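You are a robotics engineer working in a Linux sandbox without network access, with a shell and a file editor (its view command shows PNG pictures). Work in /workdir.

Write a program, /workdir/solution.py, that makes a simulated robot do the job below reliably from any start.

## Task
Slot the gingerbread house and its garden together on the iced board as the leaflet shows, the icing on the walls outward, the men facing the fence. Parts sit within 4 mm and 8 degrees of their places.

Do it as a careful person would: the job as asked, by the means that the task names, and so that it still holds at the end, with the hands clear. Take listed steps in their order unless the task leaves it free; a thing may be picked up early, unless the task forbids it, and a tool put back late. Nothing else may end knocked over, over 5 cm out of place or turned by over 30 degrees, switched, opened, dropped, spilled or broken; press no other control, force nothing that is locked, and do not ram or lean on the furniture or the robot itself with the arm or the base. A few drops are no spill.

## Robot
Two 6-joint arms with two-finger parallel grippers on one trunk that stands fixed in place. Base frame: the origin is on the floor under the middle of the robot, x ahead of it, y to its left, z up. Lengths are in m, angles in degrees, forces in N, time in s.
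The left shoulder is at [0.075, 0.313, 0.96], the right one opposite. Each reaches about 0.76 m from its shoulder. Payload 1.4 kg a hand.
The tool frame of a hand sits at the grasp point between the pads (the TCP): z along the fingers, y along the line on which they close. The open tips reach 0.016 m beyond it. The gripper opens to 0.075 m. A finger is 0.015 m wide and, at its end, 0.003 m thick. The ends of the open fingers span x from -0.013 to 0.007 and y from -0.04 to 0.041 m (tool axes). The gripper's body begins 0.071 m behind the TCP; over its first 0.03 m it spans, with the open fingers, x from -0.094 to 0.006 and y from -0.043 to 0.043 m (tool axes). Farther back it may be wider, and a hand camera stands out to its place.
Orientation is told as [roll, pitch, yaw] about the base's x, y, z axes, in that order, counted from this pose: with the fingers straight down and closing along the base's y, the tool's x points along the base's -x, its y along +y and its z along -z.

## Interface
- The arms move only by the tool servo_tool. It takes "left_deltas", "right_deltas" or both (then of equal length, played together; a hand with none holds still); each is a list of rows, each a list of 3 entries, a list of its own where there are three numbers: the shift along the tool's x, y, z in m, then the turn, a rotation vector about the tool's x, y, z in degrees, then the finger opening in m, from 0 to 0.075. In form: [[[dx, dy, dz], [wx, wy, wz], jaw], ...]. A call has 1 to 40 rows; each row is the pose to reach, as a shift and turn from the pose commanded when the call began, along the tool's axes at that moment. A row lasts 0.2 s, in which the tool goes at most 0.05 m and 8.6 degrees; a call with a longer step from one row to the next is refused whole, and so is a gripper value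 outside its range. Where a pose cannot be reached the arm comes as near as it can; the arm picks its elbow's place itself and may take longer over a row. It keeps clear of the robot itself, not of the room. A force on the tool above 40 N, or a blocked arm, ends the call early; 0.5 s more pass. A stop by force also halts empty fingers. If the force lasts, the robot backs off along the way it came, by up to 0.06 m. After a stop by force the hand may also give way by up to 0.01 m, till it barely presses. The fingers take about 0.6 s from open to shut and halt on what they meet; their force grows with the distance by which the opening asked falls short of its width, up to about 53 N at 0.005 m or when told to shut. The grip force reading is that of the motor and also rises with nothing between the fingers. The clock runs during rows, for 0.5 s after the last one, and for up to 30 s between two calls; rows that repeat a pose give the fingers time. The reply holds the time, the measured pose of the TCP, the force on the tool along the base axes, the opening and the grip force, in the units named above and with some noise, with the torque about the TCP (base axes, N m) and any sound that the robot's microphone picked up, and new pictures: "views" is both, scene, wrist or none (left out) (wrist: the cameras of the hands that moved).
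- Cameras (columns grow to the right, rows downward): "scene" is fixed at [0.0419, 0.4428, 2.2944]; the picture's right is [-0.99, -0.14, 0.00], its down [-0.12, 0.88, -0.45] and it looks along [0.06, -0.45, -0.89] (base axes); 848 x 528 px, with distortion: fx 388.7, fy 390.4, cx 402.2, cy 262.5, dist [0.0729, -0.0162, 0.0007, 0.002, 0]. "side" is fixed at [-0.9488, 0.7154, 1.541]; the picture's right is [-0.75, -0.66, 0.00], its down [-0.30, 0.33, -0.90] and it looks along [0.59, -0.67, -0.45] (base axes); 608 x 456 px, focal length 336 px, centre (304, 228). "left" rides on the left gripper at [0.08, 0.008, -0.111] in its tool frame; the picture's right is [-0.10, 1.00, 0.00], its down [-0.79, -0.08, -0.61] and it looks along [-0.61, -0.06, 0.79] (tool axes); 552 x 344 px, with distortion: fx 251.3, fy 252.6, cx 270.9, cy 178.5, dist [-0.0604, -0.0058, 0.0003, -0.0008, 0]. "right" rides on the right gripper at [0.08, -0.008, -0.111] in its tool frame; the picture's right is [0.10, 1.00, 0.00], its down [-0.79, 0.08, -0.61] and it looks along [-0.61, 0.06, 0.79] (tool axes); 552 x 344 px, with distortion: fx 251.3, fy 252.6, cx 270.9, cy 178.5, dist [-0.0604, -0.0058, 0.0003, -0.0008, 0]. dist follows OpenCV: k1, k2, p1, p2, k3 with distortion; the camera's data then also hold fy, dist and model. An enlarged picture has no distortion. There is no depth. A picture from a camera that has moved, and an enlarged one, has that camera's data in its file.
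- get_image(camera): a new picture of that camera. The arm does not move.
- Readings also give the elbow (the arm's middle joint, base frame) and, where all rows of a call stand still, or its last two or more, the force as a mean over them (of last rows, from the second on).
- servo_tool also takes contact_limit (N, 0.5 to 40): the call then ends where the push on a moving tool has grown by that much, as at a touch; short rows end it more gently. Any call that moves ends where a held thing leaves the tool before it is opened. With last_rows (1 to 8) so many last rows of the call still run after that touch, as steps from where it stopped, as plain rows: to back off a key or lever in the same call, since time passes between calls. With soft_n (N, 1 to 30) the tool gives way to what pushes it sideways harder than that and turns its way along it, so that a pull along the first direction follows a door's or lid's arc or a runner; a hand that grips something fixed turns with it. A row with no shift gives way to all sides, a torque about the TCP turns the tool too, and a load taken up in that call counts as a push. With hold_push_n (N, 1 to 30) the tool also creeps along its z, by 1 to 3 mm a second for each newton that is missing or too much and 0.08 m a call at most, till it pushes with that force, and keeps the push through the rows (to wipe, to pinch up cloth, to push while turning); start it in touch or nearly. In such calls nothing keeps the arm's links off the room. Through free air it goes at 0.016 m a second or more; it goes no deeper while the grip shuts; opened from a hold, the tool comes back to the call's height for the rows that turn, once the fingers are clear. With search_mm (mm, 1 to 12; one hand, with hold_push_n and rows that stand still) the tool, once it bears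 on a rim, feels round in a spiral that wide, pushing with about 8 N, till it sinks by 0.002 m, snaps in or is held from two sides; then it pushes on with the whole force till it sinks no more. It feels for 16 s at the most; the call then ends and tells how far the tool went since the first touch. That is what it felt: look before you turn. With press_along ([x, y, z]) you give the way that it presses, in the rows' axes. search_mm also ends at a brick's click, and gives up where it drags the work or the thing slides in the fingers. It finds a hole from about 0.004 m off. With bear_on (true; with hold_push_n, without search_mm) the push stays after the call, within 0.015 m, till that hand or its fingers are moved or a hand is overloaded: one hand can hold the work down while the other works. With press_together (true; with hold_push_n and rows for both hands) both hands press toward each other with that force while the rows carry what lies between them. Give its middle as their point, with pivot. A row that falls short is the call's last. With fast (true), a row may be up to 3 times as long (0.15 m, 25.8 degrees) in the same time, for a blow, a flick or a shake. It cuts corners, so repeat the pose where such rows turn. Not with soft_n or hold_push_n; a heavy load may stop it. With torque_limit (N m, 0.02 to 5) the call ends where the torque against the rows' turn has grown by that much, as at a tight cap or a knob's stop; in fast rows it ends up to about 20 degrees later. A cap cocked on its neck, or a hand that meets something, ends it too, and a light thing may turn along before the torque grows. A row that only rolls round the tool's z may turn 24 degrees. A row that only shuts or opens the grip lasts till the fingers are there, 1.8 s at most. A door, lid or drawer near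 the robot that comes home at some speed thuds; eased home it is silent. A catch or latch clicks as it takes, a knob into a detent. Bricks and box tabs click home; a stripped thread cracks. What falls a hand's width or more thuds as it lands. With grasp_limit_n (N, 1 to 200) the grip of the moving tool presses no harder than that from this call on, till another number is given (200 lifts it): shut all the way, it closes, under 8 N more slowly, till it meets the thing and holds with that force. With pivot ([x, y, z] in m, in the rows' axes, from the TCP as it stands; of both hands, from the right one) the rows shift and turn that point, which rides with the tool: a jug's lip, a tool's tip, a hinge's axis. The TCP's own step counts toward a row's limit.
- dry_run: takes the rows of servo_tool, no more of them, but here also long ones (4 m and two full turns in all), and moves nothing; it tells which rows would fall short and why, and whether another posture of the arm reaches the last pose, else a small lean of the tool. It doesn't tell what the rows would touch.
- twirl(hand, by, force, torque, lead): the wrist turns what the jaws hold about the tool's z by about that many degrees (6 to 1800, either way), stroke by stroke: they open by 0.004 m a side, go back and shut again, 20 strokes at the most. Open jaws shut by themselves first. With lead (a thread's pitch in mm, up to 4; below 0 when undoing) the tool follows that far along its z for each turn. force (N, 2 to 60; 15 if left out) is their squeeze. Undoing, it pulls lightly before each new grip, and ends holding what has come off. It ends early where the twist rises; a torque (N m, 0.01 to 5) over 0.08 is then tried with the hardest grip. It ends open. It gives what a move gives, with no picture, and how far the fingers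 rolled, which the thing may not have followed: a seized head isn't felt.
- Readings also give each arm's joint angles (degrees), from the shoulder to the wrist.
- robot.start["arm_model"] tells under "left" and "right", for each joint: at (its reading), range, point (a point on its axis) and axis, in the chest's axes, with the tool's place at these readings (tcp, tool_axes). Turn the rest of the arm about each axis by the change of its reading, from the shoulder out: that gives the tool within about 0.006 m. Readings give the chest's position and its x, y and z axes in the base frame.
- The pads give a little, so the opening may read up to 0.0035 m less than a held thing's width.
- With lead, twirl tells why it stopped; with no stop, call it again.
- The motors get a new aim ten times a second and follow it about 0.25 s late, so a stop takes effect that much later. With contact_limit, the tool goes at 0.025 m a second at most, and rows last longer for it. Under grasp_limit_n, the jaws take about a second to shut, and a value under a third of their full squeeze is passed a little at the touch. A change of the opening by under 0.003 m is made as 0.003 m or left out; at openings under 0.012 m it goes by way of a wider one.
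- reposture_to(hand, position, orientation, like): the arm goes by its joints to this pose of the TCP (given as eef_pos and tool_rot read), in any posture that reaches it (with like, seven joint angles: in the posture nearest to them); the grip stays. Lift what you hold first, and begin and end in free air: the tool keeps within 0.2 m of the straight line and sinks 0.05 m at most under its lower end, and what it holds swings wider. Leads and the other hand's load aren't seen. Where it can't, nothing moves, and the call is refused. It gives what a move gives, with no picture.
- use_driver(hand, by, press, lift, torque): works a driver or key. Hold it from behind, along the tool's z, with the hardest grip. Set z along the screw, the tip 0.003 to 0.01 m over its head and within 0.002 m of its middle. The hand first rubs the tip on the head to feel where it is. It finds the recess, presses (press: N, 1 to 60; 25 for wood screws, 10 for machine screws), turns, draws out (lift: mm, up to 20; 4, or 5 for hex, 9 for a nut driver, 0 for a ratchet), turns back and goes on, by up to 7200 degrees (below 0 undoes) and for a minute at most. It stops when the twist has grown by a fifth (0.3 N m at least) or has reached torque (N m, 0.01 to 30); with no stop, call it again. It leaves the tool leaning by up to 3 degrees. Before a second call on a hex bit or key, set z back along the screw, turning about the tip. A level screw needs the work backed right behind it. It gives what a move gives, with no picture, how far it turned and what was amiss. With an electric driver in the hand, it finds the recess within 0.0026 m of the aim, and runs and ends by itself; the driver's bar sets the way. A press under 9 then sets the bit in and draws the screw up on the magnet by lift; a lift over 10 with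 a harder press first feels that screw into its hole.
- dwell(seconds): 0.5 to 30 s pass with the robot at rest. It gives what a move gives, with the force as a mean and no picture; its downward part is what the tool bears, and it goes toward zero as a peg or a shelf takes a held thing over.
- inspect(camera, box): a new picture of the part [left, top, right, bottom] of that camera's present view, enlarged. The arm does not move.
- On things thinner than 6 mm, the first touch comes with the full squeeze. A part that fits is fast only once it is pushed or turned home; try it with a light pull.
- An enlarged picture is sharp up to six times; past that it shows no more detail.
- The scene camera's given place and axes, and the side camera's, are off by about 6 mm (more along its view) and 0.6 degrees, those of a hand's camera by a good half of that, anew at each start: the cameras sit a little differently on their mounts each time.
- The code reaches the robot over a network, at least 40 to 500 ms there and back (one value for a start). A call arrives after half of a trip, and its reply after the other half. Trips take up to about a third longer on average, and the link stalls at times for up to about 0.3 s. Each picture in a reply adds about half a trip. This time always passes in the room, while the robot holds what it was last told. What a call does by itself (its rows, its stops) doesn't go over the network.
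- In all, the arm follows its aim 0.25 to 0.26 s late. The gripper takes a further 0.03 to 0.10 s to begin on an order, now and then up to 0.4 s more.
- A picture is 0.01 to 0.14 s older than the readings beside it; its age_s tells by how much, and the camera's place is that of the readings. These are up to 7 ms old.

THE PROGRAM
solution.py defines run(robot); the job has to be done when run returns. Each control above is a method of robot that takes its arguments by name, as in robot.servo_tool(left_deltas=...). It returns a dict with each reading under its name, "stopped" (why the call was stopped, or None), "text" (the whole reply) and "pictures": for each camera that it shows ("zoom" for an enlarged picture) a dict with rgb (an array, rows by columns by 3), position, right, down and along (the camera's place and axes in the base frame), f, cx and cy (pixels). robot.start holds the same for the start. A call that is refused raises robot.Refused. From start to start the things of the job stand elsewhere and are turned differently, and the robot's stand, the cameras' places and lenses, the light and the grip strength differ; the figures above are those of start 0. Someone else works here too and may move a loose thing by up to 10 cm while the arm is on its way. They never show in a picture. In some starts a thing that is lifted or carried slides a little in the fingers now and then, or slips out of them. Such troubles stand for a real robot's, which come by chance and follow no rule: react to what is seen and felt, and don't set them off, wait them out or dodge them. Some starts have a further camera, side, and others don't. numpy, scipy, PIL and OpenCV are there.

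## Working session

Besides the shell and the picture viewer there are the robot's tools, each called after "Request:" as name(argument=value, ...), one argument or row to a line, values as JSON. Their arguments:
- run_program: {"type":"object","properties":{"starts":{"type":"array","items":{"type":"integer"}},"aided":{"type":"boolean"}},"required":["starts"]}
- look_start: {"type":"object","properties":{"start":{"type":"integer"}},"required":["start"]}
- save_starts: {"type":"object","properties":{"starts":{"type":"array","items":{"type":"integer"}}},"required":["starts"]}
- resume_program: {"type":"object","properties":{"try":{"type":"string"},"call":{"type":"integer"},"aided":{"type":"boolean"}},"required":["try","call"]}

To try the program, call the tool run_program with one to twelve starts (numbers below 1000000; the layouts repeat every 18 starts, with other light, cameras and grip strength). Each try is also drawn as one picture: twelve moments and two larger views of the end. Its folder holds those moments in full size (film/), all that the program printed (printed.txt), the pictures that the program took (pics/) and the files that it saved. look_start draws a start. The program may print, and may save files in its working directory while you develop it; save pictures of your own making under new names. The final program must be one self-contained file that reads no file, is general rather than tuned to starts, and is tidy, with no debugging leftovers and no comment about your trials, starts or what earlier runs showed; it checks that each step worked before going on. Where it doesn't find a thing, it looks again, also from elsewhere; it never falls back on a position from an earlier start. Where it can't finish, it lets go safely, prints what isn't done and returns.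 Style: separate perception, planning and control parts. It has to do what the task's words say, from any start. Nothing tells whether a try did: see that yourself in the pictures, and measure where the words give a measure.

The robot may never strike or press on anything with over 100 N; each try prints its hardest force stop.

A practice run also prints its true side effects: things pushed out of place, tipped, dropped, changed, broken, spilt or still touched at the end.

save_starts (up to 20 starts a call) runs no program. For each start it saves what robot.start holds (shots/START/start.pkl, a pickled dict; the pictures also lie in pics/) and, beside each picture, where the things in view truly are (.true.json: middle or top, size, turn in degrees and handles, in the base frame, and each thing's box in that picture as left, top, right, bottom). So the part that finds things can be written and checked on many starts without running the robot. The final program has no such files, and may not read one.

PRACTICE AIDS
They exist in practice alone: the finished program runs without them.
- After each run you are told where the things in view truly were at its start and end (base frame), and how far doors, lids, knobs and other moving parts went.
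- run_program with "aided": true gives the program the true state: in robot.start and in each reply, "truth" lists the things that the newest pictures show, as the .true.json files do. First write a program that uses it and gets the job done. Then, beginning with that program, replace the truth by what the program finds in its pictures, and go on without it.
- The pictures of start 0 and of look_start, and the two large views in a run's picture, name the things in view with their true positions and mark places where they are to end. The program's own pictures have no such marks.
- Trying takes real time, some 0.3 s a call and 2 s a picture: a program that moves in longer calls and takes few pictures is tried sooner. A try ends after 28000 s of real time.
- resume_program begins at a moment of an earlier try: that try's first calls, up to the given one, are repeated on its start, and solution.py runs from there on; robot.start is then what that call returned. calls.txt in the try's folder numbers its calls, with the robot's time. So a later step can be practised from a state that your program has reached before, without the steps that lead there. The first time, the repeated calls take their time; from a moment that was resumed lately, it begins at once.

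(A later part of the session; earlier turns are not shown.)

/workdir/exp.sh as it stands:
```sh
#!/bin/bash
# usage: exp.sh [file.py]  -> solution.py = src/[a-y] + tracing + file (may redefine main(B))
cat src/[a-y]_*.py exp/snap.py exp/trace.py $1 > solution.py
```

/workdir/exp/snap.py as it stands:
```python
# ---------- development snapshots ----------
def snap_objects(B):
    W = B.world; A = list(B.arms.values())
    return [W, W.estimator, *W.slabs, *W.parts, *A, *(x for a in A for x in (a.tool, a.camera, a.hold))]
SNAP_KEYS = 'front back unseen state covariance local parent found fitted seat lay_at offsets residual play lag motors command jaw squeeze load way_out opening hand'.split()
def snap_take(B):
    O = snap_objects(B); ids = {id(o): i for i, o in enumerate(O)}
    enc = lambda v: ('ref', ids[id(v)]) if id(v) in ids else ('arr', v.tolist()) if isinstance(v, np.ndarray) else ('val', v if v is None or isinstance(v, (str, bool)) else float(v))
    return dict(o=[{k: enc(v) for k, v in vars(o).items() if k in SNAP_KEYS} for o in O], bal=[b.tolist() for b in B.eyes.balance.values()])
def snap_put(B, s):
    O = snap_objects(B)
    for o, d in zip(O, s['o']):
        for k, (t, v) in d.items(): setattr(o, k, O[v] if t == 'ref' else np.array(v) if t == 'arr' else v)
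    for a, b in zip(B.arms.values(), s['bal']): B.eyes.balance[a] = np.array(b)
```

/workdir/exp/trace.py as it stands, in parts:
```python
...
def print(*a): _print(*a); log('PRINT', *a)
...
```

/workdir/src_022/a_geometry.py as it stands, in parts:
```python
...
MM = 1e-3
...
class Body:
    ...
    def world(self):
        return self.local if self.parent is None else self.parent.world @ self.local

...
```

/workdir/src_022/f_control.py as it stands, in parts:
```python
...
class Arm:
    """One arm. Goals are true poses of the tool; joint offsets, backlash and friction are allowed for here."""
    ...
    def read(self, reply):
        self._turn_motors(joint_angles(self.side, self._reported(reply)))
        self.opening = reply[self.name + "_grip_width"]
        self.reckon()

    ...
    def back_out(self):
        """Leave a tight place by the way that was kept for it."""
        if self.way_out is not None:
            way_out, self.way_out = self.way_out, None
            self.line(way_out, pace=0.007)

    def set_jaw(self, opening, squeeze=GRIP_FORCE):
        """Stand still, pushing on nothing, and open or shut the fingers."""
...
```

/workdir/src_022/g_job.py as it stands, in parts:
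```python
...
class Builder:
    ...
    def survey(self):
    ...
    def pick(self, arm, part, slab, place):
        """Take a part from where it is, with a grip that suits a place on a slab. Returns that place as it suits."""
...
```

Request:
run_program(
  starts=[14,22,28],
)

```text
start 14: the program ran to its end; ended at 315 s after 266 calls; force stops 0; side effects: none; picture: runs/025_start14/film.png
truly, at the start (base frame, m): iced cake board middle [0.376, -0.021, 0.752], turned -82.0 degrees; door gable middle [0.464, 0.325, 0.807], turned -90.0 degrees; window gable middle [0.464, -0.365, 0.807], turned -90.0 degrees; gingerbread wall middle [0.404, 0.325, 0.781], turned -90.0 degrees; gingerbread wall middle [0.404, -0.365, 0.781], turned -90.0 degrees; gingerbread door middle [0.349, 0.255, 0.774], turned -90.0 degrees; short tree biscuit middle [0.464, 0.21, 0.779], turned -90.0 degrees; tall tree biscuit middle [0.464, -0.25, 0.788], turned -90.0 degrees; gingerbread man middle [0.404, 0.21, 0.784], turned -90.0 degrees; gingerbread man middle [0.404, -0.25, 0.784], turned -90.0 degrees; gingerbread fence middle [0.349, 0.34, 0.768], turned -90.0 degrees; gingerbread fence middle [0.349, -0.38, 0.768], turned -90.0 degrees; short peppermint stick middle [0.349, 0.19, 0.775], turned -90.0 degrees; short peppermint stick middle [0.349, -0.23, 0.775], turned -90.0 degrees; gingerbread roof middle [0.274, 0.325, 0.769], turned -90.0 degrees; gingerbread roof middle [0.245, -0.411, 0.769], turned 136.0 degrees
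truly, at the end (base frame, m): iced cake board middle [0.376, -0.021, 0.752], turned -82.0 degrees; door gable middle [0.465, 0.324, 0.807], turned -90.0 degrees; window gable middle [0.464, -0.365, 0.807], turned -90.0 degrees; gingerbread wall middle [0.404, 0.325, 0.781], turned -90.0 degrees; gingerbread wall middle [0.404, -0.365, 0.781], turned -90.0 degrees; gingerbread door middle [0.349, 0.255, 0.774], turned -90.0 degrees; short tree biscuit middle [0.464, 0.21, 0.779], turned -90.0 degrees; tall tree biscuit middle [0.464, -0.25, 0.788], turned -90.0 degrees; gingerbread man middle [0.404, 0.21, 0.784], turned -90.0 degrees; gingerbread man middle [0.406, -0.25, 0.784], turned -90.0 degrees; gingerbread fence middle [0.349, 0.34, 0.768], turned -90.0 degrees; gingerbread fence middle [0.349, -0.38, 0.768], turned -90.0 degrees; short peppermint stick middle [0.349, 0.19, 0.775], turned -90.0 degrees; short peppermint stick middle [0.349, -0.23, 0.775], turned -90.0 degrees; gingerbread roof middle [0.276, 0.324, 0.769], turned -92.0 degrees; gingerbread roof middle [0.245, -0.411, 0.769], turned 136.0 degrees
door gable (6.7) 8:6.7 (5.4) 6:5.4 (5.4) 10:5.3 (5.4) 10:5.3 (5.4) 15:5.2 (5.4) 16:5.2 (5.4) 15:5.2 (5.4) 15:5.2 (5.4) 20:5.1 (5.4) 25:5.0 (5.3) 30:5.0 (5.4) 30:5.0 (5.3) 8:5.3
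right man (5.9) 5:5.9 (5.5) 7:5.5 (5.1) 11:5.0 (5.1) 15:5.0 (5.1) 15:4.4 (4.2) 15:4.1 (4.0) 20:4.0 (4.0) 22:4.0 (4.2) 25:3.9 (3.9) 30:3.5 (3.9) 7:3.9
left roof (19.9) 6:19.9 (19.9) 10:19.5 (19.7) 10:19.4 (19.5) 14:19.0 (19.5) 13:19.0 (19.5) 16:18.9 (19.4) 18:18.6 (19.4) 4:19.4
t 315 calls 260 real 518 cpu 20 fitted: 0000000000000000

start 22: the program ran to its end; ended at 362 s after 265 calls; force stops 0; side effects: none; picture: runs/025_start22/film.png
truly, at the start (base frame, m): iced cake board middle [0.428, 0.06, 0.752], turned 180.0 degrees; door gable middle [0.514, 0.375, 0.807], turned -90.0 degrees; window gable middle [0.474, -0.327, 0.807], turned -92.0 degrees; gingerbread wall middle [0.454, 0.375, 0.781], turned -90.0 degrees; gingerbread wall middle [0.414, -0.324, 0.781], turned -92.0 degrees; gingerbread door middle [0.399, 0.305, 0.774], turned -90.0 degrees; short tree biscuit middle [0.514, 0.26, 0.779], turned -90.0 degrees; tall tree biscuit middle [0.479, -0.212, 0.788], turned -92.0 degrees; gingerbread man middle [0.454, 0.26, 0.784], turned -90.0 degrees; gingerbread man middle [0.42, -0.209, 0.784], turned -92.0 degrees; gingerbread fence middle [0.399, 0.39, 0.768], turned -90.0 degrees; gingerbread fence middle [0.359, -0.337, 0.768], turned -92.0 degrees; short peppermint stick middle [0.399, 0.24, 0.775], turned -90.0 degrees; short peppermint stick middle [0.365, -0.187, 0.775], turned -92.0 degrees; gingerbread roof middle [0.315, 0.446, 0.769], turned 33.0 degrees; gingerbread roof middle [0.27, -0.34, 0.769], turned 34.0 degrees
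truly, at the end (base frame, m): iced cake board middle [0.428, 0.06, 0.752], turned 180.0 degrees; door gable middle [0.494, 0.374, 0.804], turned -90.0 degrees; window gable middle [0.474, -0.327, 0.807], turned -93.0 degrees; gingerbread wall middle [0.454, 0.375, 0.781], turned -90.0 degrees; gingerbread wall middle [0.415, -0.324, 0.781], turned -93.0 degrees; gingerbread door middle [0.399, 0.305, 0.774], turned -90.0 degrees; short tree biscuit middle [0.514, 0.26, 0.779], turned -90.0 degrees; tall tree biscuit middle [0.479, -0.212, 0.788], turned -93.0 degrees; gingerbread man middle [0.454, 0.26, 0.784], turned -90.0 degrees; gingerbread man middle [0.421, -0.21, 0.784], turned -93.0 degrees; gingerbread fence middle [0.399, 0.39, 0.768], turned -90.0 degrees; gingerbread fence middle [0.359, -0.337, 0.768], turned -93.0 degrees; short peppermint stick middle [0.399, 0.24, 0.775], turned -90.0 degrees; short peppermint stick middle [0.365, -0.187, 0.775], turned -93.0 degrees; gingerbread roof middle [0.313, 0.445, 0.769], turned 34.0 degrees; gingerbread roof middle [0.27, -0.34, 0.769], turned 33.0 degrees
door gable (5.6) 7:5.6 (5.3) 8:5.3 (5.3) 8:5.3 (5.3) 8:5.3 (5.3) 17:5.0 (5.3) 16:5.0 (5.3) 16:5.0 (5.3) 16:5.0 (5.3) 22:5.0 (5.3) 22:4.3 (4.3) 29:3.7 (4.0) 33:3.7 (4.3) 6:4.3
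right man (5.6) 6:5.6 (5.3) 7:5.3 (5.3) 8:5.3 (5.3) 12:5.3 (5.3) 17:5.0 (5.3) 16:5.0 (5.3) 17:5.0 (5.3) 22:5.0 (5.3) 22:5.0 (5.3) 27:5.0 (5.3) 8:5.3
left roof (20.1) 5:20.1 (19.8) 8:19.8 (19.8) 10:19.5 (19.8) 11:19.5 (19.8) 15:19.5 (19.8) 15:19.5 (19.8) 18:19.5 (19.8) 8:19.8
t 362 calls 259 real 587 cpu 20 fitted: 0000000000000000

start 28: the program ran to its end; ended at 416 s after 268 calls; force stops 0; side effects: none; picture: runs/025_start28/film.png
truly, at the start (base frame, m): iced cake board middle [0.332, 0.061, 0.752], turned 180.0 degrees; door gable middle [0.464, 0.375, 0.807], turned -90.0 degrees; window gable middle [0.467, -0.3, 0.807], turned -87.0 degrees; gingerbread wall middle [0.404, 0.375, 0.781], turned -90.0 degrees; gingerbread wall middle [0.407, -0.303, 0.781], turned -87.0 degrees; gingerbread door middle [0.349, 0.305, 0.774], turned -90.0 degrees; short tree biscuit middle [0.464, 0.26, 0.779], turned -90.0 degrees; tall tree biscuit middle [0.461, -0.185, 0.788], turned -87.0 degrees; gingerbread man middle [0.404, 0.26, 0.784], turned -90.0 degrees; gingerbread man middle [0.401, -0.188, 0.784], turned -87.0 degrees; gingerbread fence middle [0.349, 0.39, 0.768], turned -90.0 degrees; gingerbread fence middle [0.353, -0.321, 0.768], turned -87.0 degrees; short peppermint stick middle [0.349, 0.24, 0.775], turned -90.0 degrees; short peppermint stick middle [0.345, -0.171, 0.775], turned -87.0 degrees; gingerbread roof middle [0.274, 0.375, 0.769], turned -90.0 degrees; gingerbread roof middle [0.225, -0.294, 0.769], turned 88.0 degrees
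truly, at the end (base frame, m): iced cake board middle [0.332, 0.061, 0.752], turned 180.0 degrees; door gable middle [0.465, 0.375, 0.807], turned -91.0 degrees; window gable middle [0.467, -0.3, 0.807], turned -87.0 degrees; gingerbread wall middle [0.404, 0.375, 0.781], turned -90.0 degrees; gingerbread wall middle [0.407, -0.303, 0.781], turned -87.0 degrees; gingerbread door middle [0.349, 0.305, 0.774], turned -90.0 degrees; short tree biscuit middle [0.464, 0.26, 0.779], turned -90.0 degrees; tall tree biscuit middle [0.461, -0.185, 0.788], turned -87.0 degrees; gingerbread man middle [0.404, 0.26, 0.784], turned -90.0 degrees; gingerbread man middle [0.402, -0.188, 0.784], turned -87.0 degrees; gingerbread fence middle [0.349, 0.39, 0.768], turned -90.0 degrees; gingerbread fence middle [0.353, -0.321, 0.768], turned -87.0 degrees; short peppermint stick middle [0.349, 0.24, 0.775], turned -90.0 degrees; short peppermint stick middle [0.345, -0.171, 0.775], turned -87.0 degrees; gingerbread roof middle [0.276, 0.375, 0.769], turned -90.0 degrees; gingerbread roof middle [0.225, -0.294, 0.769], turned 88.0 degrees
door gable (5.3) 5:5.3 (5.3) 8:5.3 (5.3) 7:5.3 (5.3) 7:5.3 (5.3) 16:5.0 (5.3) 16:5.0 (5.3) 15:5.0 (5.3) 16:5.0 (5.3) 21:5.0 (5.3) 21:5.0 (5.3) 26:5.0 (5.0) 30:4.7 (4.3) 7:4.3
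right man (5.3) 6:5.3 (5.3) 7:5.3 (5.3) 11:5.3 (5.3) 16:5.3 (5.3) 16:5.3 (5.3) 15:5.3 (5.3) 21:5.0 (5.3) 20:5.0 (5.3) 26:5.0 (5.3) 26:5.0 (5.3) 7:5.3
left roof (20.1) 5:20.1 (20.1) 10:19.5 (19.8) 10:19.5 (19.8) 14:19.2 (19.8) 14:19.2 (19.8) 15:19.2 (19.8) 20:19.2 (20.1) 4:20.1
t 415 calls 262 real 714 cpu 21 fitted: 0000000000000000
```

```bash
cd /workdir
cat > exp/e6.py <<'E'
class Done(Exception): pass
def jaws(arm, rows, limit):
    r = arm.robot.servo_tool(**{arm.name + '_deltas': [[[0, 0, 0], [0, 0, 0], j * MM] for j in rows]}, views='none', grasp_limit_n=limit)
    arm.read(r); arm.jaw = rows[-1] * MM; return '%.1f/%.0f' % (arm.opening / MM, r[arm.name + '_grasp_force'])
def crush_test(B, part, asks, how):
    arm = B.arms[part.hand]; _p = Arm.pinch; out = []
    def pinch(self, width, squeeze=0):
        self.set_jaw(0.016)
        for a in asks:
            if how == 'A': s = jaws(arm, [12, 8.2, a, a, a], 200)
            if how == 'B': jaws(arm, [a, a, a], 7); s = jaws(arm, [a, a, a], 22)
            if how == 'C': s = jaws(arm, [a, a, a, a, a], 18)
            out.append('%g:%s' % (a, s)); jaws(arm, [16, 16], 200)
        raise Done()
    Arm.pinch = pinch
    try: B.pick(arm, part, B.world.racks[part.hand], part.home)
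    except Done: print(part.name, how, *out)
    except Setback as e: print(part.name, e)
    Arm.pinch = _p; arm.back_out()
def main(B):
    W = B.world; P = W.parts; P[7].lies = False; B.survey()
    asks = (5, 4.5, 4, 4, 3.5, 3.5, 3.5, 3, 3, 3, 2.5, 2.5, 2, 2, 5)
    crush_test(B, P[0], asks, 'A'); crush_test(B, P[11], asks, 'A'); crush_test(B, P[1], asks, 'B'); crush_test(B, P[10], asks, 'C')
E
./exp.sh exp/e6.py
```

```text
(no output)
```

Request:
run_program(
  starts=[14,22,28],
)

```text
start 14: the program ran to its end; ended at 326 s after 185 calls; force stops 0; side effects: house front broken; house man b broken; picture: runs/026_start14/film.png
truly, at the start (base frame, m): iced cake board middle [0.376, -0.021, 0.752], turned -82.0 degrees; door gable middle [0.464, 0.325, 0.807], turned -90.0 degrees; window gable middle [0.464, -0.365, 0.807], turned -90.0 degrees; gingerbread wall middle [0.404, 0.325, 0.781], turned -90.0 degrees; gingerbread wall middle [0.404, -0.365, 0.781], turned -90.0 degrees; gingerbread door middle [0.349, 0.255, 0.774], turned -90.0 degrees; short tree biscuit middle [0.464, 0.21, 0.779], turned -90.0 degrees; tall tree biscuit middle [0.464, -0.25, 0.788], turned -90.0 degrees; gingerbread man middle [0.404, 0.21, 0.784], turned -90.0 degrees; gingerbread man middle [0.404, -0.25, 0.784], turned -90.0 degrees; gingerbread fence middle [0.349, 0.34, 0.768], turned -90.0 degrees; gingerbread fence middle [0.349, -0.38, 0.768], turned -90.0 degrees; short peppermint stick middle [0.349, 0.19, 0.775], turned -90.0 degrees; short peppermint stick middle [0.349, -0.23, 0.775], turned -90.0 degrees; gingerbread roof middle [0.274, 0.325, 0.769], turned -90.0 degrees; gingerbread roof middle [0.245, -0.411, 0.769],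 turned 136.0 degrees
truly, at the end (base frame, m): iced cake board middle [0.376, -0.021, 0.752], turned -82.0 degrees; door gable middle [0.486, 0.325, 0.803], turned -90.0 degrees; window gable middle [0.466, -0.365, 0.807], turned -90.0 degrees; gingerbread wall middle [0.404, 0.325, 0.781], turned -90.0 degrees; gingerbread wall middle [0.404, -0.365, 0.781], turned -90.0 degrees; gingerbread door middle [0.349, 0.255, 0.774], turned -90.0 degrees; short tree biscuit middle [0.464, 0.21, 0.779], turned -90.0 degrees; tall tree biscuit middle [0.464, -0.25, 0.788], turned -90.0 degrees; gingerbread man middle [0.402, 0.21, 0.784], turned -91.0 degrees; gingerbread man middle [0.404, -0.25, 0.784], turned -89.0 degrees; gingerbread fence middle [0.349, 0.34, 0.768], turned -90.0 degrees; gingerbread fence middle [0.349, -0.38, 0.768], turned -90.0 degrees; short peppermint stick middle [0.349, 0.19, 0.775], turned -90.0 degrees; short peppermint stick middle [0.349, -0.23, 0.775], turned -90.0 degrees; gingerbread roof middle [0.274, 0.325, 0.769], turned -90.0 degrees; gingerbread roof middle [0.245, -0.411, 0.769], turned 136.0 degrees
door gable A 5:3.9/54 4.5:4.1/3 4:4.3/0 4:4.2/0 3.5:4.0/7 3.5:2.7/54 3.5:3.4/4 3:3.4/3 3:3.9/0 3:3.6/0 2.5:3.3/8 2.5:2.6/54 2:3.3/9 2:3.3/9 5:4.3/0
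right man A 5:4.0/53 4.5:4.2/2 4:4.2/3 4:4.8/0 3.5:4.3/0 3.5:3.2/54 3.5:4.1/0 3:2.9/54 3:3.4/6 3:3.4/6 2.5:2.7/54 2.5:3.4/7 2:3.3/11 2:3.3/10 5:5.2/0
window gable B 5:6.0/10 4.5:5.8/15 4:5.5/15 4:5.5/15 3.5:4.8/15 3.5:4.6/7 3.5:4.6/8 3:4.5/15 3:4.3/15 3:4.2/8 2.5:4.0/16 2.5:3.9/22 2:3.9/20 2:3.9/21 5:5.6/0
left man C 5:4.3/54 4.5:5.6/0 4:4.5/7 4:4.4/12 3.5:4.5/7 3.5:4.4/12 3.5:3.9/20 3:4.1/13 3:4.8/0 3:4.1/8 2.5:4.0/12 2.5:3.9/13 2:3.9/17 2:3.9/16 5:4.3/0
t 326 calls 179 real 462 cpu 19 fitted: 0000000000000000

start 22: the program ran to its end; ended at 355 s after 182 calls; force stops 0; side effects: house man b broken; picture: runs/026_start22/film.png
truly, at the start (base frame, m): iced cake board middle [0.428, 0.06, 0.752], turned 180.0 degrees; door gable middle [0.514, 0.375, 0.807], turned -90.0 degrees; window gable middle [0.474, -0.327, 0.807], turned -92.0 degrees; gingerbread wall middle [0.454, 0.375, 0.781], turned -90.0 degrees; gingerbread wall middle [0.414, -0.324, 0.781], turned -92.0 degrees; gingerbread door middle [0.399, 0.305, 0.774], turned -90.0 degrees; short tree biscuit middle [0.514, 0.26, 0.779], turned -90.0 degrees; tall tree biscuit middle [0.479, -0.212, 0.788], turned -92.0 degrees; gingerbread man middle [0.454, 0.26, 0.784], turned -90.0 degrees; gingerbread man middle [0.42, -0.209, 0.784], turned -92.0 degrees; gingerbread fence middle [0.399, 0.39, 0.768], turned -90.0 degrees; gingerbread fence middle [0.359, -0.337, 0.768], turned -92.0 degrees; short peppermint stick middle [0.399, 0.24, 0.775], turned -90.0 degrees; short peppermint stick middle [0.365, -0.187, 0.775], turned -92.0 degrees; gingerbread roof middle [0.315, 0.446, 0.769], turned 33.0 degrees; gingerbread roof middle [0.27, -0.34, 0.769], turned 34.0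 degrees
truly, at the end (base frame, m): iced cake board middle [0.428, 0.06, 0.752], turned 180.0 degrees; door gable middle [0.511, 0.375, 0.807], turned -91.0 degrees; window gable middle [0.454, -0.326, 0.804], turned -93.0 degrees; gingerbread wall middle [0.453, 0.375, 0.781], turned -90.0 degrees; gingerbread wall middle [0.414, -0.324, 0.781], turned -93.0 degrees; gingerbread door middle [0.397, 0.305, 0.774], turned -90.0 degrees; short tree biscuit middle [0.512, 0.259, 0.779], turned -90.0 degrees; tall tree biscuit middle [0.479, -0.212, 0.788], turned -93.0 degrees; gingerbread man middle [0.45, 0.26, 0.784], turned -91.0 degrees; gingerbread man middle [0.419, -0.209, 0.784], turned -93.0 degrees; gingerbread fence middle [0.398, 0.39, 0.768], turned -90.0 degrees; gingerbread fence middle [0.359, -0.337, 0.768], turned -93.0 degrees; short peppermint stick middle [0.397, 0.24, 0.775], turned -90.0 degrees; short peppermint stick middle [0.365, -0.187, 0.775], turned -93.0 degrees; gingerbread roof middle [0.314, 0.446, 0.769], turned 32.0 degrees; gingerbread roof middle [0.27, -0.34, 0.769], turned 33.0 degrees
door gable A 5:6.5/14 4.5:5.3/6 4:5.3/9 4:5.3/13 3.5:5.0/14 3.5:5.0/15 3.5:5.0/16 3:4.7/13 3:4.7/8 3:4.7/8 2.5:4.0/13 2.5:4.0/12 2:4.0/11 2:4.0/11 5:4.3/0
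right man A 5:4.0/59 4.5:4.0/0 4:4.0/0 4:4.0/1 3.5:3.7/6 3.5:3.7/6 3.5:4.0/0 3:2.8/59 3:3.4/3 3:3.7/0 2.5:2.8/59 2.5:3.4/10 2:3.4/12 2:3.4/13 5:4.3/0
window gable B 5:6.2/8 4.5:6.2/11 4:6.2/17 4:5.9/17 3.5:5.6/17 3.5:5.6/16 3.5:5.3/18 3:5.3/16 3:5.3/17 3:5.3/16 2.5:5.3/22 2.5:5.3/22 2:5.3/22 2:5.3/22 5:3.4/59
left man C 5:6.8/12 4.5:6.5/22 4:6.5/24 4:6.5/26 3.5:5.6/16 3.5:5.6/18 3.5:5.6/20 3:5.6/20 3:5.6/20 3:5.6/20 2.5:5.6/20 2.5:5.6/22 2:5.6/20 2:5.6/17 5:5.9/7
t 354 calls 176 real 512 cpu 19 fitted: 0000000000000000

start 28: the program ran to its end; ended at 384 s after 185 calls; force stops 0; side effects: house front broken; house man a broken; house man b broken; picture: runs/026_start28/film.png
truly, at the start (base frame, m): iced cake board middle [0.332, 0.061, 0.752], turned 180.0 degrees; door gable middle [0.464, 0.375, 0.807], turned -90.0 degrees; window gable middle [0.467, -0.3, 0.807], turned -87.0 degrees; gingerbread wall middle [0.404, 0.375, 0.781], turned -90.0 degrees; gingerbread wall middle [0.407, -0.303, 0.781], turned -87.0 degrees; gingerbread door middle [0.349, 0.305, 0.774], turned -90.0 degrees; short tree biscuit middle [0.464, 0.26, 0.779], turned -90.0 degrees; tall tree biscuit middle [0.461, -0.185, 0.788], turned -87.0 degrees; gingerbread man middle [0.404, 0.26, 0.784], turned -90.0 degrees; gingerbread man middle [0.401, -0.188, 0.784], turned -87.0 degrees; gingerbread fence middle [0.349, 0.39, 0.768], turned -90.0 degrees; gingerbread fence middle [0.353, -0.321, 0.768], turned -87.0 degrees; short peppermint stick middle [0.349, 0.24, 0.775], turned -90.0 degrees; short peppermint stick middle [0.345, -0.171, 0.775], turned -87.0 degrees; gingerbread roof middle [0.274, 0.375, 0.769], turned -90.0 degrees; gingerbread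 roof middle [0.225, -0.294, 0.769], turned 88.0 degrees
truly, at the end (base frame, m): iced cake board middle [0.332, 0.061, 0.752], turned 180.0 degrees; door gable middle [0.462, 0.375, 0.807], turned -90.0 degrees; window gable middle [0.487, -0.298, 0.804], turned -87.0 degrees; gingerbread wall middle [0.404, 0.375, 0.781], turned -90.0 degrees; gingerbread wall middle [0.406, -0.303, 0.781], turned -87.0 degrees; gingerbread door middle [0.349, 0.305, 0.774], turned -90.0 degrees; short tree biscuit middle [0.464, 0.26, 0.779], turned -90.0 degrees; tall tree biscuit middle [0.46, -0.185, 0.788], turned -87.0 degrees; gingerbread man middle [0.417, 0.259, 0.781], turned -90.0 degrees; gingerbread man middle [0.399, -0.188, 0.784], turned -85.0 degrees; gingerbread fence middle [0.349, 0.39, 0.768], turned -90.0 degrees; gingerbread fence middle [0.352, -0.321, 0.768], turned -87.0 degrees; short peppermint stick middle [0.349, 0.24, 0.775], turned -90.0 degrees; short peppermint stick middle [0.344, -0.171, 0.775], turned -87.0 degrees; gingerbread roof middle [0.274, 0.375, 0.769], turned -90.0 degrees; gingerbread roof middle [0.224, -0.295, 0.769], turned 88.0 degrees
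door gable A 5:4.0/56 4.5:5.0/0 4:3.7/3 4:3.7/3 3.5:3.7/2 3.5:3.7/3 3.5:3.7/3 3:3.4/6 3:3.4/7 3:3.4/2 2.5:3.4/8 2.5:2.5/56 2:3.1/11 2:3.4/9 5:4.0/0
right man A 5:4.0/56 4.5:5.0/0 4:4.7/0 4:3.7/3 3.5:4.0/0 3.5:3.7/6 3.5:3.7/2 3:3.7/5 3:3.7/5 3:2.8/56 2.5:2.8/56 2.5:3.4/9 2:3.4/11 2:3.4/11 5:5.0/0
window gable B 5:6.2/10 4.5:5.9/16 4:5.3/15 4:5.0/5 3.5:5.0/10 3.5:5.0/10 3.5:5.0/11 3:4.7/16 3:4.7/16 3:4.7/16 2.5:4.3/21 2.5:4.0/16 2:4.0/21 2:4.0/15 5:5.3/0
left man C 5:5.9/0 4.5:5.0/9 4:3.7/55 4:5.0/0 3.5:4.0/3 3.5:4.0/5 3.5:4.0/4 3:3.1/56 3:3.7/5 3:3.4/7 2.5:3.4/8 2.5:3.4/7 2:3.4/13 2:3.4/22 5:4.7/0
t 384 calls 179 real 539 cpu 19 fitted: 0000000000000000
```

```bash
cd /workdir && wc -l src/*.py && cat exp.sh
```

```text
   221 src/a_geometry.py
   205 src/b_kit.py
   129 src/b_robot.py
   356 src/c_perception.py
   298 src/d_world.py
   263 src/e_planning.py
   269 src/f_control.py
   293 src/g_job.py
  2034 total
#!/bin/bash
# usage: exp.sh [file.py]  -> solution.py = src/[a-y] + tracing + file (may redefine main(B))
cat src/[a-y]_*.py exp/snap.py exp/trace.py $1 > solution.py
```

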